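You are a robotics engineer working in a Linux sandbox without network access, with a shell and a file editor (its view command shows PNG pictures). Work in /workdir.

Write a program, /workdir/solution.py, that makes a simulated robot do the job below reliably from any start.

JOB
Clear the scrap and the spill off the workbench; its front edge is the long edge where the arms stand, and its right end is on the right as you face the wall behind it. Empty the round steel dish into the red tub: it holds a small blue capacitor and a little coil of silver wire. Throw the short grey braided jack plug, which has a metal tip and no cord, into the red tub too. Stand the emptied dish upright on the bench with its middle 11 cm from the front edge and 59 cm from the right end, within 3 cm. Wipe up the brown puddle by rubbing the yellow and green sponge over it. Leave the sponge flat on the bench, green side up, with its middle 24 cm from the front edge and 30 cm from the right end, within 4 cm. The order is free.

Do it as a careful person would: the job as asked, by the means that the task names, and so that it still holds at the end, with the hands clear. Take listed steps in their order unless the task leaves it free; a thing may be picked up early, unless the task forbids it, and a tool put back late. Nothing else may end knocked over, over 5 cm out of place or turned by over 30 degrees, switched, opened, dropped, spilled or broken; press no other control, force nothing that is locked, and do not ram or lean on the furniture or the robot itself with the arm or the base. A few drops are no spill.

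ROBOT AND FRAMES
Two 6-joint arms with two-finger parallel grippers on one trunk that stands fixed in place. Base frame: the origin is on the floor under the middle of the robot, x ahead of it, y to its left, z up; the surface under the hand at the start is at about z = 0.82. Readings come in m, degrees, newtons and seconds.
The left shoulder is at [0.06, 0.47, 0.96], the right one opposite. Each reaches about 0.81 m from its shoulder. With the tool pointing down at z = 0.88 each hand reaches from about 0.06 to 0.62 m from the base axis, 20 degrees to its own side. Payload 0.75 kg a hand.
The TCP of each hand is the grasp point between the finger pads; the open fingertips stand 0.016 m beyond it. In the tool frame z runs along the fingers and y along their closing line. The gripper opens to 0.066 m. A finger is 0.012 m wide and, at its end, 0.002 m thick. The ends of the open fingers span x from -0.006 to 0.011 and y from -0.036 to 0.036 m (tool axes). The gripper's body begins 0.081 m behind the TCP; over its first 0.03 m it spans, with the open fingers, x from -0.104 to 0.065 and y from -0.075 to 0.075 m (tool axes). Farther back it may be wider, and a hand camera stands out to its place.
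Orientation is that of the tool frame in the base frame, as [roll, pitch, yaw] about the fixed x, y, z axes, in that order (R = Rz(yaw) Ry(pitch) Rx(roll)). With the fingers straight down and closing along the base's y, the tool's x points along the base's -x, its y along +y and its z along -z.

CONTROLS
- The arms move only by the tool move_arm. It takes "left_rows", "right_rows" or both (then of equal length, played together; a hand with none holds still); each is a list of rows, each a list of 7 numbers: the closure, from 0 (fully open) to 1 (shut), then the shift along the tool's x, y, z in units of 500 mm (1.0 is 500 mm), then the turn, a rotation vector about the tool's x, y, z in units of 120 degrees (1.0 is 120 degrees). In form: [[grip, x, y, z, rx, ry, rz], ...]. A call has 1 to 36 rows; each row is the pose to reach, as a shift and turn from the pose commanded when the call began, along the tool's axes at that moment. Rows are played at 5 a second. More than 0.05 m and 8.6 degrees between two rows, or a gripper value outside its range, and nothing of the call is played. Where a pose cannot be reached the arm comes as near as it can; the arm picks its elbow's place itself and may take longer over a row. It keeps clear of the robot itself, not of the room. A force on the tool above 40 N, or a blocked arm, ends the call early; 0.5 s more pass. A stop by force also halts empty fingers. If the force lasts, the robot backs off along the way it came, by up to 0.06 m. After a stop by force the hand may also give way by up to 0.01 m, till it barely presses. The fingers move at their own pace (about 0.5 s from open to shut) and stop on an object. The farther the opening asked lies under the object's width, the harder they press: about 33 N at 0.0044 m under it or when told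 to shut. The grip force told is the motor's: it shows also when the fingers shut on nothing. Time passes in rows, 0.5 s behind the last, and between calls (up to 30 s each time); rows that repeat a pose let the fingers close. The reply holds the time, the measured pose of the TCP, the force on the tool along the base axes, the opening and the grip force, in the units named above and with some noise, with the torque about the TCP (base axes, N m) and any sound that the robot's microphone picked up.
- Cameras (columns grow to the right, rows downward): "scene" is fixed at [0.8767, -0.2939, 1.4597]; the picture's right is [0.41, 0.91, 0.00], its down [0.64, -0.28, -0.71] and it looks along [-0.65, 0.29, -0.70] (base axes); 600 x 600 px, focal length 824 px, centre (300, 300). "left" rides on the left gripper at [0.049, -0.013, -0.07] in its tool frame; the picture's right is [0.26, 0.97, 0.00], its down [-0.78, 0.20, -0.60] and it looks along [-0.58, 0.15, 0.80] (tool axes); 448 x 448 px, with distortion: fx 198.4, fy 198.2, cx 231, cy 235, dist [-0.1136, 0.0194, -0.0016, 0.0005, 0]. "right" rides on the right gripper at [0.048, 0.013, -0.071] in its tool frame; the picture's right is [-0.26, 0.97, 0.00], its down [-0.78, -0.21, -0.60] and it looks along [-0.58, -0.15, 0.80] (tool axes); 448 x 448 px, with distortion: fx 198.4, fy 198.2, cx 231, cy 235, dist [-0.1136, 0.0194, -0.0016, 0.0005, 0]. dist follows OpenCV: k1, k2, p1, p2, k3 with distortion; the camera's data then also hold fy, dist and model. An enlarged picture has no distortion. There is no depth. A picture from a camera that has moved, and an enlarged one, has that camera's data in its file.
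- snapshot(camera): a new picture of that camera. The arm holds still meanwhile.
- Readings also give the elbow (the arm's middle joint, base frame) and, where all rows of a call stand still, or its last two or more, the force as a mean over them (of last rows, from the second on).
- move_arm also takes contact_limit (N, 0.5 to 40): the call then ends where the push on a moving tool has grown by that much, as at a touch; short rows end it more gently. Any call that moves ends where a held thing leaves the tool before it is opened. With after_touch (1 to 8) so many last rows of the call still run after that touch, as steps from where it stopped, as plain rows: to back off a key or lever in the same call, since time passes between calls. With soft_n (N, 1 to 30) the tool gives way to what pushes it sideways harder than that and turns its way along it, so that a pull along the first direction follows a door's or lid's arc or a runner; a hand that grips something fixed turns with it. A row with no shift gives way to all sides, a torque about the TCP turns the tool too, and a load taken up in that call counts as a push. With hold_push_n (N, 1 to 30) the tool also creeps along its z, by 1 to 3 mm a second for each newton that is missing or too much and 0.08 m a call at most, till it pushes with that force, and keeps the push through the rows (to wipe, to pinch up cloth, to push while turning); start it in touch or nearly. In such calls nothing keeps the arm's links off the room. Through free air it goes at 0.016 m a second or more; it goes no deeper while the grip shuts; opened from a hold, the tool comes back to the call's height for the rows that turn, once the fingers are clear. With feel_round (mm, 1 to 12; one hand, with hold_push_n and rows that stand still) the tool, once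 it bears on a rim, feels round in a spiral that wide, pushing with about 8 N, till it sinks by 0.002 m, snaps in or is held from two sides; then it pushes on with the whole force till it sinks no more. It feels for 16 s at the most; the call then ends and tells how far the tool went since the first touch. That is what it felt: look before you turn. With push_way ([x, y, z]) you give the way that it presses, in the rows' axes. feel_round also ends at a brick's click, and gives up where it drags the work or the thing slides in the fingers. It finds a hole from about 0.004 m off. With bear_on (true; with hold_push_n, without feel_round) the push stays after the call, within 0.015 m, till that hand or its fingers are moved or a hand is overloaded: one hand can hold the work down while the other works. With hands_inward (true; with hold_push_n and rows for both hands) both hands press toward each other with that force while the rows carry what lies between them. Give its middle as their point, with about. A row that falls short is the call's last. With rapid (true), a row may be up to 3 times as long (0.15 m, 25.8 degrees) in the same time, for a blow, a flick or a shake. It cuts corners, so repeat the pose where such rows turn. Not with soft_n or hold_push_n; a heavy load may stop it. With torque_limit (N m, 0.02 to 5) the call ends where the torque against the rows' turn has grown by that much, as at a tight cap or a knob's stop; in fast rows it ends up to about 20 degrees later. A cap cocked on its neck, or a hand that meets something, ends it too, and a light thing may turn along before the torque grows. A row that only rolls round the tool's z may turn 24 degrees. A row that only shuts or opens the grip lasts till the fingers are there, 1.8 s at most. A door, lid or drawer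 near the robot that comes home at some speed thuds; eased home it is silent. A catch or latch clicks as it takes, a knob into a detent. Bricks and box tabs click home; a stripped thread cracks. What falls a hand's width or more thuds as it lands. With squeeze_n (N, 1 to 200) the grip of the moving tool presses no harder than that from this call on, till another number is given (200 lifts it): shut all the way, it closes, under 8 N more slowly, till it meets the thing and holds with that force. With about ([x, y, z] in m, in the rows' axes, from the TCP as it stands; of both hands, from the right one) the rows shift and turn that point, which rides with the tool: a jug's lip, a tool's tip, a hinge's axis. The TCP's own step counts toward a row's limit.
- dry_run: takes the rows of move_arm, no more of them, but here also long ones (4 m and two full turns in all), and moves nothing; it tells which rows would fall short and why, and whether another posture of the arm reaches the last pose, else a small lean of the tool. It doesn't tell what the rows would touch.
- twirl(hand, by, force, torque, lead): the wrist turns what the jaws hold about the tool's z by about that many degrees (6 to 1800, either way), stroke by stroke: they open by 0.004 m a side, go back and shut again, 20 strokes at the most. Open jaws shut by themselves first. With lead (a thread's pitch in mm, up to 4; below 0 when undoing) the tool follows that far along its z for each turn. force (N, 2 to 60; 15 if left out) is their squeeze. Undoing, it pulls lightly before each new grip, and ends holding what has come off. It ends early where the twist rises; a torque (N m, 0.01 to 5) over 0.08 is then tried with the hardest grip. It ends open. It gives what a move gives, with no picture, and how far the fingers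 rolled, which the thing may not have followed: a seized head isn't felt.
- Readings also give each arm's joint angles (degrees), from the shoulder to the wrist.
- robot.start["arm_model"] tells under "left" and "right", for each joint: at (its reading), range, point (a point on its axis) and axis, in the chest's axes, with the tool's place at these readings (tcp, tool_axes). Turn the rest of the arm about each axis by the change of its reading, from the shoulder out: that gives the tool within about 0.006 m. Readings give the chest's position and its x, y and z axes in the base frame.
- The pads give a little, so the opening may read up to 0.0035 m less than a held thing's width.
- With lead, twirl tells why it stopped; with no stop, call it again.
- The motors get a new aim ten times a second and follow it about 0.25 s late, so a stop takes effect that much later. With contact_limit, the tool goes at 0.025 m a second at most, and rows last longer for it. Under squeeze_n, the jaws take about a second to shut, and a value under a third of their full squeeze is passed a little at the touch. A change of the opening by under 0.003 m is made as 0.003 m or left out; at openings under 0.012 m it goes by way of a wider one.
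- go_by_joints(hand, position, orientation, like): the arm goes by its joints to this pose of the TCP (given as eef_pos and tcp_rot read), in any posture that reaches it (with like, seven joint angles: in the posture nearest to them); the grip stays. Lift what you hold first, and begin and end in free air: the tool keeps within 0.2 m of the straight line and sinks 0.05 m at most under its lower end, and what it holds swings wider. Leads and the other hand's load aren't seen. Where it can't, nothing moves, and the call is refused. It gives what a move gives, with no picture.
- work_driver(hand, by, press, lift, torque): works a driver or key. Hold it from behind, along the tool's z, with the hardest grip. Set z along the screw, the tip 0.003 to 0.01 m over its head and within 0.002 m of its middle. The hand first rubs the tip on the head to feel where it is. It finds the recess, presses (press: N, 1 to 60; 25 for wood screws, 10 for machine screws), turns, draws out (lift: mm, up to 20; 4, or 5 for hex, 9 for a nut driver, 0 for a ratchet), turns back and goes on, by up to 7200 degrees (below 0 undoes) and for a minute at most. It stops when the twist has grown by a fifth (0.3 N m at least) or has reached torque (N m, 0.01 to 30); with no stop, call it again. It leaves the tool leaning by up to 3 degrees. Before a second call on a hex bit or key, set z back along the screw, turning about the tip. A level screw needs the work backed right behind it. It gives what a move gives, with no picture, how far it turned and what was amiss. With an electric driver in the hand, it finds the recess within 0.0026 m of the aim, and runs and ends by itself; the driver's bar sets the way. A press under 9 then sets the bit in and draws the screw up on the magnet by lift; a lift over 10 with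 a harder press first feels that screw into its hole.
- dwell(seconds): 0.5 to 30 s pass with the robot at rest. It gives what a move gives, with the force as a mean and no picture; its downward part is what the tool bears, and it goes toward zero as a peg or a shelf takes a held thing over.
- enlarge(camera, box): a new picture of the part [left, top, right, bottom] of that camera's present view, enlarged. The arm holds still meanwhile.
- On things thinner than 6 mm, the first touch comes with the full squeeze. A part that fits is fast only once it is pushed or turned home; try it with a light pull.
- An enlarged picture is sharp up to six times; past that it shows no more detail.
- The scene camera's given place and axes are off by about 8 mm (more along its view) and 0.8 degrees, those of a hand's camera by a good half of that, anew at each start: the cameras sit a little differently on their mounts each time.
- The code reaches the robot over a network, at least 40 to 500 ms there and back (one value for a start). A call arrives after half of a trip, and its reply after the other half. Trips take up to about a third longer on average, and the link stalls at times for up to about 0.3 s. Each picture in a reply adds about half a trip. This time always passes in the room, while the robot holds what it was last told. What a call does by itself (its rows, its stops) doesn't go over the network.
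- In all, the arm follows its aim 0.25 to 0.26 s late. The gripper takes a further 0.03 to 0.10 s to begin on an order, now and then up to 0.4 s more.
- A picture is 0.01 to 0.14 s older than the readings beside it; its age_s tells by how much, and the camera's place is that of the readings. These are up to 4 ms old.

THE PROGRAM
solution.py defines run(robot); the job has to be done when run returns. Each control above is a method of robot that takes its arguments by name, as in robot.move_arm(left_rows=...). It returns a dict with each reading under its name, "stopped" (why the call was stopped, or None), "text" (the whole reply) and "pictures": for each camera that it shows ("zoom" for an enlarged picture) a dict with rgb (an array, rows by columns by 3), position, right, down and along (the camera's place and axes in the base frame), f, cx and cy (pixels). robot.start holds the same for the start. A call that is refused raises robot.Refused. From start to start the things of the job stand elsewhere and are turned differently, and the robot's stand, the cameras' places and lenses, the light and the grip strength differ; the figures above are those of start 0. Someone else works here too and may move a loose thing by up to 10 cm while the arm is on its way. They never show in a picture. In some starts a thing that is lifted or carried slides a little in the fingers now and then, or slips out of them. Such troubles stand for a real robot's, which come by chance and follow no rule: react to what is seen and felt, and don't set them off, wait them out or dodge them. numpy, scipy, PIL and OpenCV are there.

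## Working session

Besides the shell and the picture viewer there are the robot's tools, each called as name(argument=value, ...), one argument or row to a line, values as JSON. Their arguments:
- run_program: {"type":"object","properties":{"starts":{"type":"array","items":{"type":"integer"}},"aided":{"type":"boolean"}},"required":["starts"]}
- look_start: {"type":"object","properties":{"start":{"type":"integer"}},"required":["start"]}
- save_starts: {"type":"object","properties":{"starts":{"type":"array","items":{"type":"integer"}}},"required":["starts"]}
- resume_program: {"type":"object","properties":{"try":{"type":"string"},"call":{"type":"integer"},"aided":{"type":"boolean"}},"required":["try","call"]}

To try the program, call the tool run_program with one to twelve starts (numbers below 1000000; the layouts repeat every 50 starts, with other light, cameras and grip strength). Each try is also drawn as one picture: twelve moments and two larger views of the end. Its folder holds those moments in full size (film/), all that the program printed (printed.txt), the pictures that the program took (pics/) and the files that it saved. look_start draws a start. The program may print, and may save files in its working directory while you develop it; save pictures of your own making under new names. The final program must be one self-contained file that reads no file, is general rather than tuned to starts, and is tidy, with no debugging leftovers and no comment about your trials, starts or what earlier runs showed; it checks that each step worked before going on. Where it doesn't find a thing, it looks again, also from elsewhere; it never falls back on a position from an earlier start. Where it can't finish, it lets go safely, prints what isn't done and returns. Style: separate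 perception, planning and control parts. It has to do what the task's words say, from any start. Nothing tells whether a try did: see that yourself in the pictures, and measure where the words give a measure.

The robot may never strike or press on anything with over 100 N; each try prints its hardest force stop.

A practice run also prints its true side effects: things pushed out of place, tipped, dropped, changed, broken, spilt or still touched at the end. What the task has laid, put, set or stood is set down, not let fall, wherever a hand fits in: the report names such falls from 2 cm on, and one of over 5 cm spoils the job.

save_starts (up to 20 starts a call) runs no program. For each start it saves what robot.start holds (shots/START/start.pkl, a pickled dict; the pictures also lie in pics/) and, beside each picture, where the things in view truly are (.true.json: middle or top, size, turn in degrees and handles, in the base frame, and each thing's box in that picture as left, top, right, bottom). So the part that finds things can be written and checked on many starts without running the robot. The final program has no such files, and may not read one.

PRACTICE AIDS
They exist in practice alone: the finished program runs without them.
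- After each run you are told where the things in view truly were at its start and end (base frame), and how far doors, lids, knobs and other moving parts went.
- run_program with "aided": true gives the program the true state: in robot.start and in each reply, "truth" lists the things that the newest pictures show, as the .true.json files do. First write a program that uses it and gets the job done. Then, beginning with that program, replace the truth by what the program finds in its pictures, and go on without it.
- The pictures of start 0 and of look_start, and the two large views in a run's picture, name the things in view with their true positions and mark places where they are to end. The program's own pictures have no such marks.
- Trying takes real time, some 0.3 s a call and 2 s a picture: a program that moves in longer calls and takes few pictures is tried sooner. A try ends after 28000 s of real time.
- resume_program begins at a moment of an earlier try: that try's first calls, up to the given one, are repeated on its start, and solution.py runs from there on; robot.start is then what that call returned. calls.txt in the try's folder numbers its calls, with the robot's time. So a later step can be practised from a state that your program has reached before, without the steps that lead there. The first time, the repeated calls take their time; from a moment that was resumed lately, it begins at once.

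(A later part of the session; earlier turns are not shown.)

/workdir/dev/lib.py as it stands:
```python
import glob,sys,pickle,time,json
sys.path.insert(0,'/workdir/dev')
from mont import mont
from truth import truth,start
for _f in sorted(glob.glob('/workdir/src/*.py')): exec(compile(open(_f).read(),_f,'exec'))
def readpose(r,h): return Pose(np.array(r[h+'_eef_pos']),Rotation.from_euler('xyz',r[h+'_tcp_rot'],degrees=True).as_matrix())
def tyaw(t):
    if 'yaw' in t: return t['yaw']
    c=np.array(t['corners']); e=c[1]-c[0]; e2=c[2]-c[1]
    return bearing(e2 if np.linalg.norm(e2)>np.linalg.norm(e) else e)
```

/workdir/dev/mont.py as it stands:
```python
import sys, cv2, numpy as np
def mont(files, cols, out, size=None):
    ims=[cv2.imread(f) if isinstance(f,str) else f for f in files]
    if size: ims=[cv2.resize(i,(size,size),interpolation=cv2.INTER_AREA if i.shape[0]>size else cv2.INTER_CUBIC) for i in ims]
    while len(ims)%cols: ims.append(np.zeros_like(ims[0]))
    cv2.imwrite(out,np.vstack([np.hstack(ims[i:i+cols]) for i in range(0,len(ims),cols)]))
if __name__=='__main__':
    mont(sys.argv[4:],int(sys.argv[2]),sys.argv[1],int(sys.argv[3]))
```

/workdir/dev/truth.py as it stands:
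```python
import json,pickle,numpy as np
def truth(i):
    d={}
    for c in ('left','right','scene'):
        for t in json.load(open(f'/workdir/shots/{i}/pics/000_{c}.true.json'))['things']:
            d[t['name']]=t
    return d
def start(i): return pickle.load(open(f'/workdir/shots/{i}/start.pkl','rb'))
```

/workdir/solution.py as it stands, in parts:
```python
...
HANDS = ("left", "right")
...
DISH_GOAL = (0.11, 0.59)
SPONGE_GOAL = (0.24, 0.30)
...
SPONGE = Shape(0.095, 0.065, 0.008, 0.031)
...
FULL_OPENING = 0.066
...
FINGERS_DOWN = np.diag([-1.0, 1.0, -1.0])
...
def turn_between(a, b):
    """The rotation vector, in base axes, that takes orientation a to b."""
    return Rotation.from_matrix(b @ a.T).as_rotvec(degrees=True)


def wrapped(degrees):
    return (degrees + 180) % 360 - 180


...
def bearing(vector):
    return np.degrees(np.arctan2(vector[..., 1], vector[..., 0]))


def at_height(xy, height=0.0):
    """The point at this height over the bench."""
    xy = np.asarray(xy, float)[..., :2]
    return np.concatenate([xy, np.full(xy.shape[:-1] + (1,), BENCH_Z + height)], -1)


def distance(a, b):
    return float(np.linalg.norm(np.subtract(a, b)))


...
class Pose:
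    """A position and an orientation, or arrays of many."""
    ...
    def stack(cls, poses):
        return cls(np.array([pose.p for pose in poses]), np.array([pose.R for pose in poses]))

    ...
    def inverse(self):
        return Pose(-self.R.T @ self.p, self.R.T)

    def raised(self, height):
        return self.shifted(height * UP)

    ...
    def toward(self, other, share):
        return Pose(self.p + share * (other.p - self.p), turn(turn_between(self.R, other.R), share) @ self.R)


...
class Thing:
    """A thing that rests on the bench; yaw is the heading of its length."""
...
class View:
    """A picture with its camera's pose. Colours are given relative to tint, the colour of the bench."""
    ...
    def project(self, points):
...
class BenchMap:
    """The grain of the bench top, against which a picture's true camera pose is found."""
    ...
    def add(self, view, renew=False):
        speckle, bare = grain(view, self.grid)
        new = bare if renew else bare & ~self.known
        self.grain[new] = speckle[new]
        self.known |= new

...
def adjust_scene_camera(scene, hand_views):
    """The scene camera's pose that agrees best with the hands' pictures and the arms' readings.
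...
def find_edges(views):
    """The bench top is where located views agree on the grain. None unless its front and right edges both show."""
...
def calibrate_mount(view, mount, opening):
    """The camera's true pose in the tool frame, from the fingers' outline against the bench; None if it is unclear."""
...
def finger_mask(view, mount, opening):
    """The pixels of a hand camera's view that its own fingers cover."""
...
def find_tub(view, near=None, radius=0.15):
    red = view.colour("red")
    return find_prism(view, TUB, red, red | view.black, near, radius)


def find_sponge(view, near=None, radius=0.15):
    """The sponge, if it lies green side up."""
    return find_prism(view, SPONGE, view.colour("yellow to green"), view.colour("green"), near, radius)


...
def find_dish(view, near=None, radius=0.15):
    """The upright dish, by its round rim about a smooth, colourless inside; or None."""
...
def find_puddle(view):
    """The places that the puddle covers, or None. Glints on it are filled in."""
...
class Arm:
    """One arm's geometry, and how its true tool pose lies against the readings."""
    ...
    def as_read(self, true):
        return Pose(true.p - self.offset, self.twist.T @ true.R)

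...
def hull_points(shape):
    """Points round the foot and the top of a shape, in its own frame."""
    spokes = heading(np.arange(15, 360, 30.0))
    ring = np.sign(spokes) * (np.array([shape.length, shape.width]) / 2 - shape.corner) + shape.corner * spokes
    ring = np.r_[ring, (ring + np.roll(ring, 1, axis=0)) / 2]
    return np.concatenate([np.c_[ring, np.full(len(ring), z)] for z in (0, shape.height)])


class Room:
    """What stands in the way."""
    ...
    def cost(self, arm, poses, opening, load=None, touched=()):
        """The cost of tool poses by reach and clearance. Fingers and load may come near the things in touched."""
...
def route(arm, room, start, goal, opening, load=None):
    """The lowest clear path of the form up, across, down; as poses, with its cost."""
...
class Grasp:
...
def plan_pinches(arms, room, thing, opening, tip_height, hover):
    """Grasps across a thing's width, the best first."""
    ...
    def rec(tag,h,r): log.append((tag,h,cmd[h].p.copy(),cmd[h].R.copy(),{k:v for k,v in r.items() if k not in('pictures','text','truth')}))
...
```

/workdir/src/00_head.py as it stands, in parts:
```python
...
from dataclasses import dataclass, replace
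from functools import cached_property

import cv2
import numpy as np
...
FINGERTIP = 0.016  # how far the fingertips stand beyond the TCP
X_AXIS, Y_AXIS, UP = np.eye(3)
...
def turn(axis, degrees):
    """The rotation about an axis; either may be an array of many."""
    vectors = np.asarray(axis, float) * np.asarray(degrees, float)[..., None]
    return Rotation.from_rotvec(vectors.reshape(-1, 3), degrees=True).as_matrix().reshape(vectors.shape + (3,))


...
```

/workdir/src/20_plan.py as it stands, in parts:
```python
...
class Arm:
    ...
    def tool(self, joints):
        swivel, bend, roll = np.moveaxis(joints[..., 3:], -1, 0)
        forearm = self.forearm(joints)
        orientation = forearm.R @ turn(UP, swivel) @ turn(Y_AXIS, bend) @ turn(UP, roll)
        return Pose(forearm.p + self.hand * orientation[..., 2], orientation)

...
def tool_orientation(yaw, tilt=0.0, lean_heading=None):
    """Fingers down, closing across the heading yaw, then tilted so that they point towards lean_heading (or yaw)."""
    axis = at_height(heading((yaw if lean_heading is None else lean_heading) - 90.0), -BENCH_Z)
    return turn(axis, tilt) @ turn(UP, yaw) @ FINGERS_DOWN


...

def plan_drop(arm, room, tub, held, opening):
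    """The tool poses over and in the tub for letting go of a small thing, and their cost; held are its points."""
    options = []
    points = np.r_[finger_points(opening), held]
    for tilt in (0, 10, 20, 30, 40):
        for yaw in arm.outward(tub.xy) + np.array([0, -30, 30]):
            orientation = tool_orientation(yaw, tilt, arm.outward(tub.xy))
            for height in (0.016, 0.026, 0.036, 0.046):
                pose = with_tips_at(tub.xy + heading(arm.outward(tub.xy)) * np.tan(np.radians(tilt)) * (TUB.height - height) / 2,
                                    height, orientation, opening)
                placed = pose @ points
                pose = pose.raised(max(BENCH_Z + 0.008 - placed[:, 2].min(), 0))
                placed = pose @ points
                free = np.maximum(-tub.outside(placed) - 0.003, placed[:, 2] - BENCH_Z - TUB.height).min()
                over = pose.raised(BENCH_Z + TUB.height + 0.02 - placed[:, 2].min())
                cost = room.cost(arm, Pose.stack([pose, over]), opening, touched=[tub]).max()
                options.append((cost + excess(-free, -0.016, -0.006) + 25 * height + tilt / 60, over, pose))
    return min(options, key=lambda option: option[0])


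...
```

```bash
cd /workdir; cat > src/30_control.py <<'E'


# ---------------------------------------------------------------- control

class Stopped(Failed):
    """A move ended early."""


class Hand:
    """Moves one tool along true poses, taking up the play that friction gives each joint."""
    PLAY = np.array([0.15, 0.95, 0.55, 0.2, 0.25, 0.15])
    ROWS_A_CALL = 22

    def __init__(self, robot, readings, name):
        self.robot, self.readings, self.name = robot, readings, name
        self.arm = Arm(readings["arm_model"][name], np.array(readings["chest position"]))
        self.slack = np.zeros(6)  # how far each joint's command leads the joint
        self.aimed_opening = FULL_OPENING

    @property
    def read(self):
        angles = self.readings[self.name + "_tcp_rot"]
        return Pose(np.array(self.readings[self.name + "_eef_pos"]), Rotation.from_euler("xyz", angles, degrees=True).as_matrix())

    @property
    def pose(self):
        return self.arm.true(self.read)

    @property
    def opening(self):
        return self.readings[self.name + "_width"]

    def _send(self, steps, **options):
        closure = float(np.clip(1 - self.aimed_opening / FULL_OPENING, 0, 1))
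        rows = [[closure, *(step.p / 0.5).tolist(), *(turn_between(np.eye(3), step.R) / 120).tolist()] for step in steps]
        try:
            reply = self.robot.move_arm(**{self.name + "_rows": rows}, **options)
        except self.robot.Refused as refusal:
            raise Stopped(f"the {self.name} arm refused a move: {refusal}") from refusal
        self.readings.update(reply)
        if reply["stopped"]:
            self.slack = np.zeros(6)
            raise Stopped(reply["stopped"])

    def _play(self, poses, **options):
        joints, slack, steps = self.arm.joints(self.read), self.slack, []
        commanded = self.arm.tool(joints + slack).inverse()
        for goal in self.arm.joints(self.arm.as_read(Pose.stack(poses))):
            joints, slack = goal, np.clip(slack + 6 * wrapped(goal - joints), -self.PLAY, self.PLAY)
            steps.append(commanded @ self.arm.tool(joints + slack))
        self._send(steps, **options)
        self.slack = np.clip(wrapped(joints + slack - self.arm.joints(self.read)), -self.PLAY, self.PLAY)

    def follow(self, path, step=0.02, swing=5.0, **options):
        """Goes through the poses of a path, by at most this step and this swing in a row."""
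        poses = [self.pose]
        for goal in path:
            start = poses[-1]
            count = int(max(distance(start.p, goal.p) / step, np.linalg.norm(turn_between(start.R, goal.R)) / swing)) + 1
            poses += [start.toward(goal, (k + 1) / count) for k in range(count)]
        for first in range(1, len(poses), self.ROWS_A_CALL):
            self._play(poses[first:first + self.ROWS_A_CALL], **options)

    def settle(self, goal, tolerance=0.001, tries=4):
        """Corrects what is left of the way to a pose."""
        for _ in range(tries):
            if distance(self.pose.p, goal.p) < tolerance:
                return
            self.follow([goal], step=0.005)

    def go(self, goal, step=0.008, tolerance=0.001, tries=3):
        self.follow([goal], step)
        self.settle(goal, tolerance, tries)

    def set_opening(self, opening, **options):
        """Moves the fingers and waits for them."""
        self.aimed_opening = opening
        self._send([Pose(np.zeros(3), np.eye(3))] * 5, **options)


class Cameras:
    """Takes pictures and ties them to one map of the bench."""

    def __init__(self, robot, hands):
        self.robot, self.hands = robot, hands
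        self.map = BenchMap()
        self.tints = {}
        self.scene_pose = View(robot.start["pictures"]["scene"]).pose
        self.given_mounts = {name: hand.read.inverse() @ View(robot.start["pictures"][name]).pose for name, hand in hands.items()}
        self.mounts = dict(self.given_mounts)

    def _take(self, camera):
        view = View(self.robot.snapshot(camera=camera)["pictures"][camera], self.tints.get(camera))
        self.tints[camera] = view.tint
        return view

    def scene(self):
        return self._take("scene").at(self.scene_pose)

    def glance(self, hand):
        """The view from a hand at its pose as read, and the tool's pose as read."""
        view = self._take(hand.name)
        return view, view.pose @ self.given_mounts[hand.name].inverse()

    def locate(self, hand, view, read, opening, search):
        """Finds the true pose of a hand's view and learns from it how the arm's readings err. None if it can't."""
        mount = self.mounts[hand.name]
        view.fingers = finger_mask(view, mount, opening)
        located = self.map.locate(view.at(hand.arm.true(read) @ mount), search)
        if located is not None:
            true = located.pose @ mount.inverse()
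            hand.arm.offset, hand.arm.twist = true.p - read.p, true.R @ read.R.T
        return located

    def look(self, hand):
        """The view from a hand at its true pose, or failing that at the pose last learnt."""
        view, read = self.glance(hand)
        for search in (22, 60):
            located = self.locate(hand, view, read, hand.opening, search)
            if located is not None:
                return located
        return view.at(hand.arm.true(read) @ self.mounts[hand.name])

    def zoom(self, view, point, radius, hand=None):
        """An enlarged picture of what lies round a point in the latest view of the scene camera, or of a hand's."""
        camera, size = hand.name if hand else "scene", view.rgb.shape[0]
        side = int(np.clip(2 * radius * view.focal[0] / distance(point, view.pose.p), size / 6, size))
        left, top = np.clip(np.round(view.project(point) - side / 2), 0, size - side).astype(int).tolist()
        picture = self.robot.enlarge(camera=camera, box=[left, top, left + side, top + side])["pictures"]["zoom"]
        close = View(picture, view.tint).at(view.pose)
        if hand:
            close.fingers = finger_mask(close, self.mounts[camera], hand.opening)
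        return close
E
cat > src/40_job.py <<'E'


# ---------------------------------------------------------------- the job

SURVEY_PLACES = {"right": [(0.33, -0.16, 1.06), (0.36, -0.33, 1.10), (0.31, -0.44, 1.11)],
                 "left": [(0.36, 0.03, 1.04), (0.38, 0.30, 1.04)]}
PARKED = {"left": Pose(np.array([0.27, 0.42, 1.08]), FINGERS_DOWN), "right": Pose(np.array([0.27, -0.42, 1.10]), FINGERS_DOWN)}
SAFE_Z = 1.10


class Job:
    def __init__(self, robot):
        readings = dict(robot.start)
        self.hands = {name: Hand(robot, readings, name) for name in HANDS}
        self.arms = {name: hand.arm for name, hand in self.hands.items()}
        self.cameras = Cameras(robot, self.hands)
        self.edges = None
        self.things = {}

    def room(self, *without):
        return Room(thing for name, thing in self.things.items() if name not in without)

    def travel(self, hand, goal, room, load=None, step=0.02):
        hand.follow(route(hand.arm, room, hand.pose, goal, hand.aimed_opening, load)[0], step)

    def park(self, hand):
        goal = PARKED[hand.name]
        if distance(hand.pose.p, goal.p) > 0.05:
            self.travel(hand, goal, self.room())

    def survey(self):
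        """Calibrates the cameras against each other and finds the bench's edges."""
        cameras, shots = self.cameras, []
        for name, places in SURVEY_PLACES.items():
            hand = self.hands[name]
            if name == "right":
                hand.follow([hand.pose.raised(max(SAFE_Z - hand.pose.p[2], 0))])
            for place in places:
                hand.follow([Pose(np.array(place), FINGERS_DOWN)], step=0.025)
                shots.append((hand, *cameras.glance(hand)))
            self.park(hand)
        for name, hand in self.hands.items():
            mounts = [calibrate_mount(view, cameras.given_mounts[name], hand.opening) for owner, view, _ in shots if owner is hand]
            mounts = [mount for mount in mounts if mount is not None]
            cameras.mounts[name] = min(mounts, key=lambda mount: sum(distance(mount.p, other.p) for other in mounts))
        scene = cameras.scene()
        cameras.map.add(scene)
        located = [(view.at(read @ cameras.mounts[hand.name]), read.p, cameras.locate(hand, view, read, hand.opening, 70))
                   for hand, view, read in shots]
        cameras.scene_pose = adjust_scene_camera(scene, [entry for entry in located if entry[2] is not None])
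        scene = scene.at(cameras.scene_pose)
        cameras.map = BenchMap()
        cameras.map.add(scene)
        views = [scene] + [cameras.locate(hand, view, read, hand.opening, 50) for hand, view, read in shots]
        views = [view for view in views if view is not None]
        for view in views[1:]:
            cameras.map.add(view)
        self.edges = find_edges(views)
        return views
E
cat > dev/rec.py <<'E'


# ================================================================ dev recorder
import pickle, traceback
LOG = []
class _Rec:
    def __init__(s, robot): s._r = robot; s.start = robot.start; s.Refused = robot.Refused; s.n = 0; s.truth = {}; s.t = 0; s._note(robot.start); LOG.append(('start', 0, {}, robot.start))
    def _note(s, r):
        for t in r.get('truth') or []: s.truth[t['name']] = t
        s.t = r.get('time_s', s.t)
    def __getattr__(s, name):
        def call(**kw):
            r = getattr(s._r, name)(**kw); s.n += 1; s._note(r)
            LOG.append((name, s.n, kw, {k: v for k, v in r.items() if k != 'text'}))
            if r.get('stopped'): note('STOP', r['stopped'])
            if 'sound' in r['text'] or 'heard' in r['text']: note('SOUND', [l for l in r['text'].split('\n') if 'sound' in l or 'heard' in l])
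            return r
        return call
REC = None
NOTES = []
def fmt(x):
    if isinstance(x, Thing): return 'Thing(%.4f %.4f %.1f)' % (*x.xy, x.yaw)
    if isinstance(x, Pose): return 'Pose(%s yaw %.1f tilt %.1f)' % (np.round(x.p, 4), bearing(x.R[:, 1]) - 90, np.degrees(np.arccos(np.clip(-x.R[2, 2], -1, 1))))
    if isinstance(x, np.ndarray): return np.array2string(x, precision=4, suppress_small=True)
    if isinstance(x, float): return '%.4g' % x
    if isinstance(x, (list, tuple)) and len(x) < 6: return '[' + ', '.join(map(fmt, x)) + ']'
    return str(x)
def note(*a): NOTES.append('%3d %5.1f ' % (REC.n, REC.t) + ' '.join(map(fmt, a)))
def recorded(body):
    def run(robot):
        global REC
        REC = _Rec(robot)
        try: body(REC)
        except Exception: note(traceback.format_exc()); print(traceback.format_exc()[-600:])
        pickle.dump(LOG, open('log.pkl', 'wb')); open('notes.txt', 'w').write('\n'.join(NOTES) + '\n')
    return run
_look = Cameras.look
def look(self, hand):
    v = _look(self, hand)
    LOG.append(('view', REC.n, dict(hand=hand.name, p=v.pose.p, R=v.pose.R, tint=v.tint, mp=self.mounts[hand.name].p, mR=self.mounts[hand.name].R, opening=hand.opening), {}))
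    note('  look', hand.name, len(v.ties[0]) if hasattr(v, 'ties') else 'NOT LOCATED', hand.pose, np.round(hand.arm.offset * 1000, 1), np.round(turn_between(np.eye(3), hand.arm.twist), 1))
    return v
Cameras.look = look
_scene = Cameras.scene
def scene(self):
    v = _scene(self); LOG.append(('view', REC.n, dict(hand='scene', p=v.pose.p, R=v.pose.R, tint=v.tint), {})); return v
Cameras.scene = scene
_follow = Hand.follow
def follow(self, path, *a, **k):
    _follow(self, path, *a, **k)
    note('    moved', self.name, path[-1], 'err', np.round((self.pose.p - path[-1].p) * 1000, 1), np.round(turn_between(path[-1].R, self.pose.R), 1), 'F', self.readings[self.name + '_force'], 'w', self.opening)
Hand.follow = follow
E
cat > dev/exp3.py <<'E'
def body(robot):
    job=Job(robot); cam=job.cameras
    views=job.survey(); scene=views[0]
    T=robot.truth; off=np.array(T['steel dish']['centre'][:2])-[0.48,-0.13]
    note('views',len(views),'mounts',[(cam.mounts[h].p-cam.given_mounts[h].p)*1000 for h in HANDS])
    if job.edges: note('goal err',(job.edges.place(*DISH_GOAL)-off-[0.35,0.05])*1000,(job.edges.place(*SPONGE_GOAL)-off-[0.48,-0.24])*1000,bearing(job.edges.inward))
    else: note('NO EDGES')
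    job.things=dict(tub=find_tub(scene),dish=find_dish(scene),sponge=find_sponge(scene))
    for n,k in (('tub','red battery recycling tub'),('dish','steel dish'),('sponge','sponge')): note(n,job.things[n],(job.things[n].xy-T[k]['centre'][:2])*1000)
    puddle=find_puddle(scene)
    # sponge
    sp=job.things['sponge']; g=plan_pinches(job.arms,job.room('sponge'),sp,FULL_OPENING,0.012,0.05)[0]; hand=job.hands[g.hand]; note('grasp',g.hand,g.cost)
    def refine(sp):
        v=cam.look(hand); s=find_sponge(v,sp.xy,0.03); note('sponge seen',s)
        return sp if s is None else replace(s,yaw=sp.yaw+(s.yaw-sp.yaw+90)%180-90)
    job.travel(hand,g.pose(sp).raised(0.07),job.room()); sp=refine(sp)
    hand.go(g.pose(sp).raised(0.04)); sp=refine(sp)
    hand.go(g.pose(sp).raised(0.026),tolerance=0.0006); sp=refine(sp); v=cam.look(hand); cam.zoom(v,at_height(sp.xy,0.03),0.05,hand)
    hand.settle(g.pose(sp).raised(0.022),0.0006)
    hand.follow([g.pose(sp)],step=0.003); v=cam.look(hand); cam.zoom(v,at_height(sp.xy,0.03),0.05,hand); note('truth',robot.truth['sponge'])
    for w in (0.058,0.05,0.04,0.05):
        hand.set_opening(w); note('grip',w,hand.opening,hand.readings[g.hand+'_gripper_force'])
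    v=cam.look(hand)
    rest=hand.pose
    hand.follow([rest.raised(0.025)],step=0.006); v=cam.look(hand); note('truth',robot.truth['sponge'],hand.opening)
    c=puddle.mean(0); held=sp.pose.inverse()@rest
    yaw=min((0,180,90,-90),key=lambda y: job.room('sponge','dish').cost(hand.arm,Thing(SPONGE,c,y).pose@held,0.05)+abs(y%180)/10)
    at=lambda xy,h: (Thing(SPONGE,np.array(xy),yaw).pose@held).raised(h)
    job.travel(hand,at(c+[-0.01,-0.03],0.025),job.room('sponge'),held.inverse()@hull_points(SPONGE)); cam.look(hand)
    hand.go(at(c+[-0.01,-0.03],0.008),step=0.004); cam.look(hand)
    for press in (0.003,0.006):
        hand.follow([at(c+[-0.01,-0.03],-press)],step=0.003); cam.look(hand); note('truth',robot.truth['sponge'])
        for k in range(2):
            hand.follow([at(c+[-0.01,0.02],-press)],step=0.01); cam.look(hand); cam.scene(); note('truth',robot.truth['sponge'])
            hand.follow([at(c+[-0.01,-0.03],-press)],step=0.01); cam.look(hand); cam.scene()
    hand.follow([at(c+[-0.01,-0.03],0.025)],step=0.006)
    job.travel(hand,rest.raised(0.025),job.room('sponge'),held.inverse()@hull_points(SPONGE)); cam.look(hand)
    hand.go(rest,step=0.004); hand.set_opening(FULL_OPENING); cam.look(hand); hand.follow([rest.raised(0.06)],step=0.004); cam.look(hand)
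    job.park(hand); cam.scene(); note('truth',robot.truth['sponge'])
run=recorded(body)
E
cat src/*.py dev/rec.py dev/exp3.py > solution.py; python -c "import solution"
```

```text
(no output)
```

run_program(
  starts=[1,4],
  aided=true,
)

```text
start 1: the program ran to its end; ended at 81 s after 37 calls; force stops 0; side effects: sponge is still touched; sponge was laid on the spill, not wiped over it; picture: runs/007_start1/film.png
truly, at the start (base frame, m): blue capacitor middle [0.497, -0.074, 0.83], turned -90.0 degrees; red battery recycling tub middle [0.475, 0.138, 0.847], turned -165.0 degrees; tinned wire coil middle [0.465, -0.08, 0.827], turned -90.0 degrees; braided jack plug middle [0.418, 0.22, 0.824], turned 21.0 degrees; steel dish middle [0.48, -0.08, 0.834], turned -90.0 degrees; workbench front strip top [0.365, 0.4, 0.82], turned -90.0 degrees; sponge middle [0.316, -0.168, 0.836]; microfibre cloth middle [0.368, -0.332, 0.823], its own corners [[0.275, -0.234, 0.823], [0.269, -0.42, 0.823], [0.455, -0.427, 0.823], [0.461, -0.241, 0.823]], 100% lying open; bench cleaner bottle trigger middle [0.55, -0.389, 1.0], turned to -0.0 degrees (shut 0.0, open 20.0); green filter board middle [0.6, -0.03, 0.826], turned -82.0 degrees; bench cleaner bottle middle [0.55, -0.42, 0.932], turned -90.0 degrees; flux pen's cap middle [0.642, -0.181, 0.826], turned 0.0 degrees; flux pen middle [0.642, -0.133, 0.826], turned 0.0 degrees; flux brush middle [0.581, -0.32, 0.828], turned -10.0 degrees; soldering iron middle [0.736, -0.2, 0.9], turned 0.0 degrees
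truly, at the end (base frame, m): blue capacitor middle [0.497, -0.074, 0.83], turned -90.0 degrees; red battery recycling tub middle [0.475, 0.138, 0.847], turned -165.0 degrees; tinned wire coil middle [0.465, -0.08, 0.827], turned -90.0 degrees; braided jack plug middle [0.418, 0.22, 0.824], turned 21.0 degrees; steel dish middle [0.48, -0.08, 0.834], turned -90.0 degrees; workbench front strip top [0.365, 0.4, 0.82], turned -90.0 degrees; sponge middle [0.314, -0.17, 0.841]; microfibre cloth middle [0.368, -0.332, 0.823], its own corners [[0.275, -0.234, 0.823], [0.269, -0.42, 0.823], [0.455, -0.427, 0.823], [0.461, -0.241, 0.823]], 100% lying open; green filter board middle [0.6, -0.03, 0.826], turned -82.0 degrees; flux brush middle [0.581, -0.32, 0.828], turned -10.0 degrees; flux pen's cap middle [0.642, -0.181, 0.826], turned 0.0 degrees; flux pen middle [0.642, -0.133, 0.826], turned 0.0 degrees; bench cleaner bottle middle [0.55, -0.42, 0.932], turned -90.0 degrees; bench cleaner bottle trigger middle [0.55, -0.389, 1.0], turned to -0.0 degrees (shut 0.0, open 20.0); open radio middle [0.61, 0.456, 0.845], turned -90.0 degrees; soldering iron's cord middle [0.742, -0.217, 0.845]
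truly, parts that move: bench cleaner bottle trigger turns from 0 (shut) to 20 (open) degrees: -0 at the start, -0 to -0 on the way, -0 at the end
solution.py", line 1158, in run
    try: body(REC)
         ~~~~^^^^^
  File "solution.py", line 1199, in body
    hand.set_opening(w); note('grip',w,hand.opening,hand.readings[g.hand+'_gripper_force'])
    ~~~~~~~~~~~~~~~~^^^
  File "solution.py", line 1011, in set_opening
    self._send([Pose(np.zeros(3), np.eye(3))] * 5, **options)
    ~~~~~~~~~~^^^^^^^^^^^^^^^^^^^^^^^^^^^^^^^^^^^^^^^^^^^^^^^
  File "solution.py", line 976, in _send
    raise Stopped(reply["stopped"])
<run_path>.Stopped: stopped in row 5 (right hand): the held thing left the tool; the commanded pose is now the measured one

start 4: the program ran to its end; ended at 90 s after 36 calls; force stops 0; side effects: sponge is still touched; sponge was laid on the spill, not wiped over it; picture: runs/007_start4/film.png
truly, at the start (base frame, m): blue capacitor middle [0.547, -0.074, 0.83], turned -90.0 degrees; red battery recycling tub middle [0.518, 0.202, 0.847], turned 96.0 degrees; tinned wire coil middle [0.515, -0.08, 0.827], turned -90.0 degrees; braided jack plug middle [0.4, 0.204, 0.824], turned 108.0 degrees; steel dish middle [0.53, -0.08, 0.834], turned -90.0 degrees; workbench front strip top [0.415, 0.4, 0.82], turned -90.0 degrees; sponge middle [0.443, -0.181, 0.836]; bench cleaner bottle middle [0.6, -0.42, 0.932], turned -90.0 degrees
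truly, at the end (base frame, m): blue capacitor middle [0.547, -0.074, 0.83], turned -90.0 degrees; red battery recycling tub middle [0.518, 0.202, 0.847], turned 96.0 degrees; tinned wire coil middle [0.515, -0.08, 0.827], turned -90.0 degrees; braided jack plug middle [0.4, 0.204, 0.824], turned 108.0 degrees; steel dish middle [0.53, -0.08, 0.834], turned -90.0 degrees; workbench front strip top [0.415, 0.4, 0.82], turned -90.0 degrees; sponge middle [0.443, -0.181, 0.836]; microfibre cloth middle [0.418, -0.332, 0.823], its own corners [[0.325, -0.235, 0.823], [0.319, -0.42, 0.823], [0.505, -0.427, 0.823], [0.511, -0.241, 0.823]], 100% lying open; flux pen's cap middle [0.692, -0.181, 0.826], turned 0.0 degrees; flux brush middle [0.631, -0.32, 0.828], turned -10.0 degrees; flux pen middle [0.692, -0.134, 0.826], turned 0.0 degrees; green filter board middle [0.65, -0.03, 0.826], turned -82.0 degrees; bench cleaner bottle middle [0.6, -0.42, 0.932], turned -90.0 degrees; bench cleaner bottle trigger middle [0.6, -0.389, 1.0], turned to -0.0 degrees (shut 0.0, open 20.0); soldering iron middle [0.786, -0.2, 0.9], turned 0.0 degrees; solder reel middle [0.778, -0.117, 0.834], turned -90.0 degrees
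truly, parts that move: bench cleaner bottle trigger turns from 0 (shut) to 20 (open) degrees: -0 at the start, -0 to -0 on the way, -0 at the end
solution.py", line 1158, in run
    try: body(REC)
         ~~~~^^^^^
  File "solution.py", line 1199, in body
    hand.set_opening(w); note('grip',w,hand.opening,hand.readings[g.hand+'_gripper_force'])
    ~~~~~~~~~~~~~~~~^^^
  File "solution.py", line 1011, in set_opening
    self._send([Pose(np.zeros(3), np.eye(3))] * 5, **options)
    ~~~~~~~~~~^^^^^^^^^^^^^^^^^^^^^^^^^^^^^^^^^^^^^^^^^^^^^^^
  File "solution.py", line 976, in _send
    raise Stopped(reply["stopped"])
<run_path>.Stopped: stopped in row 2 (right hand): the held thing left the tool; the commanded pose is now the measured one
```

```bash
cd /workdir; cut -c1-260 runs/007_start1/notes.txt | head -48; echo; cut -c1-260 runs/007_start4/notes.txt | grep -v moved | head -22; ls runs/007_start1/pics | grep png | tr '\n' ' '
```

```text
  1   1.2     moved right Pose([ 0.3168 -0.1582  1.1   ] yaw 0.1 tilt 0.7) err [ 0.1  0.5 -3.6] [-0.1  0.3  0. ] F [-13.1, -14.2, -11.2] w 0.0659
  2   2.3     moved right Pose([ 0.33 -0.16  1.06] yaw 0.0 tilt 0.0) err [-0.2 -0.7  0.7] [-0.4  0.2  0.2] F [8.2, 10.7, 7.5] w 0.0659
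  4   4.8     moved right Pose([ 0.36 -0.33  1.1 ] yaw 0.0 tilt 0.0) err [-0.3  0.6 -2.3] [ 0.6  0.1 -0. ] F [15.3, 7.4, 5.8] w 0.0659
  6   6.7     moved right Pose([ 0.31 -0.44  1.11] yaw 0.0 tilt 0.0) err [-0.8 -0.5 -1.8] [0.4 0.4 0.1] F [12.7, 0.8, 6.6] w 0.0659
  8   8.6     moved left Pose([0.36 0.03 1.04] yaw 0.0 tilt 0.0) err [ 0.7 -2.   1.6] [-0.1  0.2 -0.1] F [-10, 14.2, -6.1] w 0.0659
 10  11.9     moved left Pose([0.38 0.3  1.04] yaw 0.0 tilt 0.0) err [ -0.3   2.5 -12.4] [ 0.7  1.5 -0. ] F [14.4, -8, 4.5] w 0.0659
 12  15.6     moved left Pose([0.27 0.42 1.08] yaw 0.0 tilt 0.0) err [-1.5  0.2 -2.6] [-0.1 -0.   0.2] F [11.2, -4.5, 5.4] w 0.0659
 13  15.6 views 6 mounts [[-2.1449 -3.3122 -0.4183], [-2.4507  3.5653 -0.3341]]
 13  15.6 goal err [ 6.0832 -5.7053] [ 0.722  -8.0496] -1.055
 13  15.6 tub Thing(0.4777 0.1379 104.8) [ 2.7296 -0.1344]
 13  15.6 dish Thing(0.4846 -0.0788 0.0) [4.6 1.2]
 13  15.6 sponge Thing(0.3207 -0.1674 135.4) [4.7009 0.6328]
 13  15.6 grasp right 0
 15  53.9     moved right Pose([ 0.3207 -0.1674  0.917 ] yaw -44.6 tilt 0.0) err [-0.3  1.4 -1.8] [-0.4 -0.1 -0.3] F [-9.8, -12.5, -1.3] w 0.0659
 16  53.9   look right 63 Pose([ 0.3183 -0.1621  0.9155] yaw -45.4 tilt 0.7) [0.8 3.3 0.7] [ 1.2  0.2 -5.2]
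 16  53.9 sponge seen Thing(0.3203 -0.1690 134.6)
 17  58.0     moved right Pose([ 0.3203 -0.169   0.887 ] yaw -45.4 tilt 0.0) err [ 1.2  0.  -2.3] [-0.2  0.1  0.4] F [2, 3.5, 6.5] w 0.0659
 18  58.9     moved right Pose([ 0.3203 -0.169   0.887 ] yaw -45.4 tilt 0.0) err [-0.7 -1.  -4.3] [-0.4  0.3 -0. ] F [11.7, 12.5, -2.5] w 0.0659
 19  59.8     moved right Pose([ 0.3203 -0.169   0.887 ] yaw -45.4 tilt 0.0) err [-0.8  0.2 -1.5] [ 0.   0.2 -0. ] F [-1.9, -1.2, -10.9] w 0.0659
 20  60.6     moved right Pose([ 0.3203 -0.169   0.887 ] yaw -45.4 tilt 0.0) err [ 0.5 -0.1  0.2] [ 0.  -0.1  0.2] F [-2.2, -1.3, -9.4] w 0.0659
 21  60.6   look right 66 Pose([ 0.3209 -0.1691  0.8869] yaw -45.2 tilt 0.2) [0.9 3.3 0.4] [ 1.3  0.1 -5.2]
 21  60.6 sponge seen Thing(0.3203 -0.1690 134.8)
 22  63.6     moved right Pose([ 0.3203 -0.169   0.873 ] yaw -45.2 tilt 0.0) err [ 0.1 -0.6  1.2] [ 0.  -0.1 -0.1] F [3.3, 2.7, 6.9] w 0.0659
 23  64.6     moved right Pose([ 0.3203 -0.169   0.873 ] yaw -45.2 tilt 0.0) err [-0.6 -0.6 -1.7] [-0.2  0.1  0.2] F [-6.1, -7, 2.3] w 0.0659
 24  65.4     moved right Pose([ 0.3203 -0.169   0.873 ] yaw -45.2 tilt 0.0) err [-0.6  0.3 -1.3] [ 0.   0.2 -0.1] F [-6.3, -6.6, -5.9] w 0.0659
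 25  66.3     moved right Pose([ 0.3203 -0.169   0.873 ] yaw -45.2 tilt 0.0) err [ 0.6 -0.5 -0.6] [-0.1  0.1 -0. ] F [3.5, 5.4, -5.6] w 0.0659
 26  66.3   look right 61 Pose([ 0.3209 -0.1694  0.8725] yaw -45.3 tilt 0.2) [0.9 3.4 0.5] [ 1.2  0.1 -5.3]
 26  66.3 sponge seen Thing(0.3203 -0.1690 134.8)
 27  66.3   look right 64 Pose([ 0.3209 -0.1695  0.8726] yaw -45.3 tilt 0.2) [0.9 3.3 0.6] [ 1.3  0.1 -5.3]
 29  70.7     moved right Pose([ 0.3203 -0.169   0.869 ] yaw -45.2 tilt 0.0) err [-0.6  0.2  2.2] [ 0.2 -0.1  0.2] F [3.9, 4.5, 7.2] w 0.0659
 30  71.6     moved right Pose([ 0.3203 -0.169   0.869 ] yaw -45.2 tilt 0.0) err [-0.4 -0.8 -0.6] [-0.2  0.  -0.1] F [-11.4, -11.7, 0.6] w 0.0659
 31  72.5     moved right Pose([ 0.3203 -0.169   0.869 ] yaw -45.2 tilt 0.0) err [ 0.6  0.1 -0.6] [ 0.1 -0.3 -0.1] F [-5.9, -6.5, 0.4] w 0.0659
 32  73.3     moved right Pose([ 0.3203 -0.169   0.869 ] yaw -45.2 tilt 0.0) err [0.6 0.6 0.1] [0.2 0.  0. ] F [-10.1, -10.2, -2.9] w 0.0659
 33  75.6     moved right Pose([ 0.3203 -0.169   0.847 ] yaw -45.2 tilt 0.0) err [-0.6  0.8  2. ] [0.2 0.1 0. ] F [2.1, 2, 8.5] w 0.0659
 34  75.6   look right 74 Pose([ 0.3196 -0.1676  0.8488] yaw -45.3 tilt 0.2) [0.8 3.9 0.4] [ 1.1  0.2 -5.4]
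 35  75.6 truth {'name': 'sponge', 'centre': [0.314, -0.17, 0.84], 'corners': [[0.368, -0.181, 0.836], [0.305, -0.115, 0.836], [0.26, -0.162, 0.847], [0.32, -0.224, 0.847]], 'top_z': 0.863}
 36  79.1 grip 0.058 0.0566 1.7
 37  81.3 STOP stopped in row 5 (right hand): the held thing left the tool; the commanded pose is now the measured one
 37  81.3 Traceback (most recent call last):
  File "solution.py", line 1158, in run
    try: body(REC)
         ~~~~^^^^^
  File "solution.py", line 1199, in body
    hand.set_opening(w); note('grip',w,hand.opening,hand.readings[g.hand+'_gripper_force'])
    ~~~~~~~~~~~~~~~~^^^
  File "solution.py", line 1011, in set_opening
    self._send([Pose(np.zeros(3), np.eye(3))] * 5, **options)
    ~~~~~~~~~~^^^^^^^^^^^^^^^^^^^^^^^^^^^^^^^^^^^^^^^^^^^^^^^

 14  22.7 views 6 mounts [[ 0.9265 -3.1346  0.4014], [-0.8231 -4.7802  2.1058]]
 14  22.7 goal err [ 6.116 -1.409] [-0.5286 -4.2971] -1.306
 14  22.7 tub Thing(0.5203 0.2013 6.4) [ 2.3314 -0.7287]
 14  22.7 dish Thing(0.5305 -0.0795 0.0) [0.5 0.5]
 14  22.7 sponge Thing(0.4447 -0.1805 19.4) [1.6524 0.4684]
 14  22.7 grasp right 0
 17  61.7   look right 73 Pose([ 0.4449 -0.1721  0.9116] yaw 21.3 tilt 2.2) [-1.1  4.8 -2.4] [-2.5 -4.1  0.1]
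 17  61.7 sponge seen Thing(0.4443 -0.1815 20.5)
 22  69.2   look right 78 Pose([ 0.4446 -0.1813  0.8867] yaw 20.7 tilt 0.1) [-1.1  4.5 -2.3] [-2.6 -4.1  0.5]
 22  69.2 sponge seen Thing(0.4444 -0.1816 20.3)
 27  75.6   look right 72 Pose([ 0.4463 -0.1806  0.8737] yaw 20.4 tilt 0.2) [-0.9  5.  -2.7] [-2.5 -4.1  0.6]
 27  75.6 sponge seen Thing(0.4444 -0.1815 20.4)
 28  75.6   look right 76 Pose([ 0.4463 -0.1807  0.8737] yaw 20.4 tilt 0.2) [-0.9  4.9 -2.7] [-2.5 -4.   0.6]
 33  84.4   look right 80 Pose([ 0.443  -0.1817  0.8456] yaw 20.6 tilt 0.3) [-1.2  4.9 -2.6] [-2.5 -3.9  0.9]
 34  84.4 truth {'name': 'sponge', 'centre': [0.443, -0.181, 0.836], 'corners': [[0.495, -0.193, 0.823], [0.474, -0.137, 0.837], [0.39, -0.169, 0.849], [0.411, -0.225, 0.823]], 'top_z': 0.852}
 35  88.5 grip 0.058 0.057 2.8
 36  90.0 STOP stopped in row 2 (right hand): the held thing left the tool; the commanded pose is now the measured one
 36  90.0 Traceback (most recent call last):
  File "solution.py", line 1158, in run
    try: body(REC)
         ~~~~^^^^^
  File "solution.py", line 1199, in body
000_left.png 000_right.png 000_scene.png 003_right.png 005_right.png 008_right.png 010_left.png 013_left.png 015_scene.png 019_right.png 025_right.png 031_right.png 032_right.png 033_zoom.png 041_right.png 042_zoom.png 
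```

```bash
cd /workdir; grep -n "moved" runs/007_start4/notes.txt | tail -12 | cut -c1-200; ls runs/007_start4/pics | grep png | tr '\n' ' '; cd dev; python - <<'E'
from lib import *
import glob
f=lambda r:[x for x in sorted(glob.glob('../runs/%s/pics/*.png'%r))][-4:]
fs=f('007_start1')[1:]+f('007_start4')[1:]
mont([(255*(cv2.imread(x)/255.)**0.7).astype(np.uint8) for x in fs],3,'m1.png')
for r in ('007_start1','007_start4'):
    L=pickle.load(open('../runs/%s/log.pkl'%r,'rb'))
    for e in L[-2:]: print({k:v for k,v in e[3].items() if 'right' in k and 'joint' not in k or k=='time_s'})
E
```

```text
14: 16  61.7     moved right Pose([ 0.4447 -0.1805  0.917 ] yaw 19.4 tilt 0.0) err [ 0.2  1.9 -1.5] [-0.1  0.3  0. ] F [-15.5, -11.3, -2.5] w 0.0661
17: 18  66.1     moved right Pose([ 0.4443 -0.1815  0.887 ] yaw 20.5 tilt 0.0) err [-1.3 -0.2 -2.8] [-0.3  0.4  0.3] F [2.1, 2.8, 5.5] w 0.0661
18: 19  67.1     moved right Pose([ 0.4443 -0.1815  0.887 ] yaw 20.5 tilt 0.0) err [-0.6 -1.1 -3.2] [-0.2  0.4  0.1] F [-3.1, -1.9, -6.7] w 0.0661
19: 20  68.2     moved right Pose([ 0.4443 -0.1815  0.887 ] yaw 20.5 tilt 0.0) err [3.2 1.3 0.9] [ 0.1 -0.4 -0.3] F [-1.7, -1.3, -7] w 0.0661
20: 21  69.2     moved right Pose([ 0.4443 -0.1815  0.887 ] yaw 20.5 tilt 0.0) err [ 0.3  0.5 -0.4] [ 0.1  0.1 -0.2] F [18.1, 11.7, -1.8] w 0.0661
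23: 23  72.6     moved right Pose([ 0.4444 -0.1816  0.873 ] yaw 20.3 tilt 0.0) err [0.9 1.1 2.8] [ 0.1 -0.1 -0. ] F [4, 1.5, 5.7] w 0.0661
24: 24  73.6     moved right Pose([ 0.4444 -0.1816  0.873 ] yaw 20.3 tilt 0.0) err [-0.5  0.2 -0.8] [0.1 0.1 0.1] F [2, 2.4, 5.2] w 0.0661
25: 25  74.6     moved right Pose([ 0.4444 -0.1816  0.873 ] yaw 20.3 tilt 0.0) err [-0.2 -0.3 -1.3] [ 0.1  0.2 -0.2] F [-7.5, -6.1, -0.1] w 0.0661
26: 26  75.6     moved right Pose([ 0.4444 -0.1816  0.873 ] yaw 20.3 tilt 0.0) err [1.8 0.5 1.1] [ 0.1 -0.1 -0. ] F [-8.6, -7.4, -4.3] w 0.0661
30: 30  81.0     moved right Pose([ 0.4444 -0.1815  0.869 ] yaw 20.4 tilt 0.0) err [-0.6 -0.1 -0.2] [-0.  -0.   0.1] F [6.2, 3.2, 3.2] w 0.0661
31: 31  82.0     moved right Pose([ 0.4444 -0.1815  0.869 ] yaw 20.4 tilt 0.0) err [ 0.1 -0.2 -0.1] [ 0.  -0.1  0.1] F [-15.2, -9.3, -0.9] w 0.0661
32: 32  84.4     moved right Pose([ 0.4444 -0.1815  0.847 ] yaw 20.4 tilt 0.0) err [-1.1 -0.2 -1.5] [ 0.2  0.1 -0.1] F [2.4, 2.4, 6.2] w 0.0661
000_left.png 000_right.png 000_scene.png 005_right.png 007_right.png 010_right.png 012_left.png 015_left.png 017_scene.png 021_right.png 027_right.png 033_right.png 034_right.png 036_zoom.png 041_right.png 042_zoom.png {'time_s': 79.1, 'right_eef_pos': [0.3183, -0.1719, 0.8469], 'right_tcp_rot': [-179.1, 0.9, 140.1], 'right_force': [3.1, 4.1, 8.8], 'right_mean force': [1.31, 1.52, 7.58], 'right_ft_torque': [-0.49, 0.33, 0.01], 'right_width': 0.0566, 'right_gripper_force': 1.7, 'right_elbow': [0.1609, -0.352, 1.2238]}
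{'time_s': 81.3, 'right_eef_pos': [0.3179, -0.1722, 0.8464], 'right_tcp_rot': [-179.0, 0.7, 140.2], 'right_force': [2.5, 2.2, 1.6], 'right_mean force': [2.19, 3.08, 7.3], 'right_ft_torque': [0.05, 0.03, -0.02], 'right_width': 0.05, 'right_gripper_force': 4.2, 'right_elbow': [0.161, -0.352, 1.2231], 'stopped in row 5 (right hand)': 'the held thing left the tool; the commanded pose is now the measured one'}
{'time_s': 88.5, 'right_eef_pos': [0.4437, -0.1868, 0.8468], 'right_tcp_rot': [176.0, -3.2, -160.2], 'right_force': [-5.0, -3.6, 3.3], 'right_mean force': [-3.67, -1.54, 3.47], 'right_ft_torque': [0.01, -0.2, 0.0], 'right_width': 0.057, 'right_gripper_force': 2.8, 'right_elbow': [0.2371, -0.349, 1.178]}
{'time_s': 90.0, 'right_eef_pos': [0.4437, -0.1871, 0.8465], 'right_tcp_rot': [176.0, -3.2, -160.1], 'right_force': [4.3, 3.1, 1.7], 'right_mean force': [-1.05, -0.54, 4.14], 'right_ft_torque': [0.0, 0.2, 0.01], 'right_width': 0.0518, 'right_gripper_force': 3.6, 'right_elbow': [0.2371, -0.349, 1.178], 'stopped in row 2 (right hand)': 'the held thing left the tool; the commanded pose is now the measured one'}
```

View /workdir/dev/m1.png

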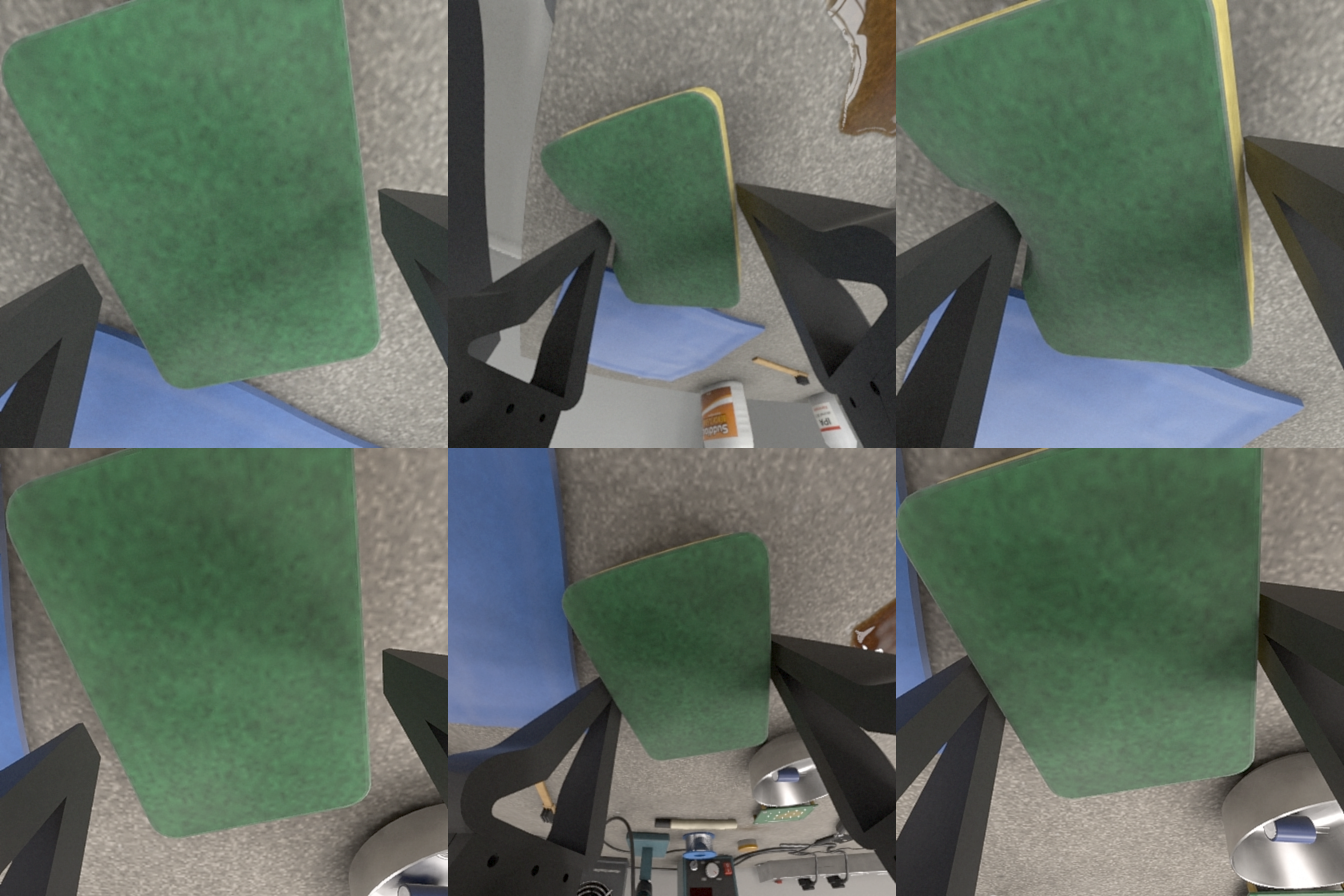

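```bash
cd /workdir
python - <<'E'
p='src/20_plan.py'; s=open(p).read()
s=s.replace('''def plan_drop(''','''# The sponge is as wide as the open jaws. One finger goes down beside it and keeps nudging it while the other follows.
# For each stage: the roll, and how far the first fingertip is beside the sponge and over its top.
STRADDLE = [(12, 0.004, 0.035), (12, 0.004, 0.008), (12, 0.004, -0.008), (12, -0.002, -0.008), (0, -0.006, -0.010), (0, -0.008, -0.021)]


def plan_straddle(arms, room, sponge):
    """The best way of getting a finger down either side of the sponge, as (cost, hand, tool poses in its frame)."""
    options = []
    for hand, arm in arms.items():
        for yaw, tilt, side in product((0, 180), (0, 12, -12, 24, -24), (-1, 1)):
            level = tool_orientation(yaw, tilt)
            tip = np.array([0, side * np.sign(level[1, 1]) * FULL_OPENING / 2, FINGERTIP - 0.001])
            stages = []
            for roll, beside, over in STRADDLE:
                orientation = turn(X_AXIS, -side * roll) @ level
                stages.append(Pose(np.array([0, side * (FULL_OPENING / 2 + beside), SPONGE.height + over]) - orientation @ tip, orientation))
            cost = room.cost(arm, sponge.pose @ Pose.stack(stages), FULL_OPENING, touched=[sponge]).max()
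            options.append((cost + abs(tilt) / 20, hand, stages))
    return min(options, key=lambda option: option[0])


def plan_drop(''')
open(p,'w').write(s)
p='src/00_head.py'; s=open(p).read()
s=s.replace("from functools import cached_property\n","from functools import cached_property\nfrom itertools import product\n"); open(p,'w').write(s)
p='dev/exp3.py'; s=open(p).read()
a=s.index("    sp=job.things['sponge']"); b=s.index("    rest=hand.pose")
s=s[:a]+'''    sp=job.things['sponge']; cost,name,st=plan_straddle(job.arms,job.room('sponge'),sp); hand=job.hands[name]; note('grasp',name,cost)
    def refine(sp):
        v=cam.look(hand); s=find_sponge(v,sp.xy,0.03); note('sponge seen',s)
        return sp if s is None else replace(s,yaw=sp.yaw+(s.yaw-sp.yaw+90)%180-90)
    job.travel(hand,sp.pose@st[0],job.room()); sp=refine(sp)
    hand.follow([sp.pose@st[1]],0.005); 
    hand.follow([sp.pose@x for x in st[2:]],0.002,2.0); v=cam.look(hand); note('truth',robot.truth['sponge']); sp=refine(sp)
    hand.set_opening(0.042); note('grip',hand.opening,hand.readings[name+'_gripper_force'])
    v=cam.look(hand)
'''+s[b:]
open(p,'w').write(s)
E
cat src/*.py dev/rec.py dev/exp3.py > solution.py; python -c "import solution"
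```

```text
(no output)
```

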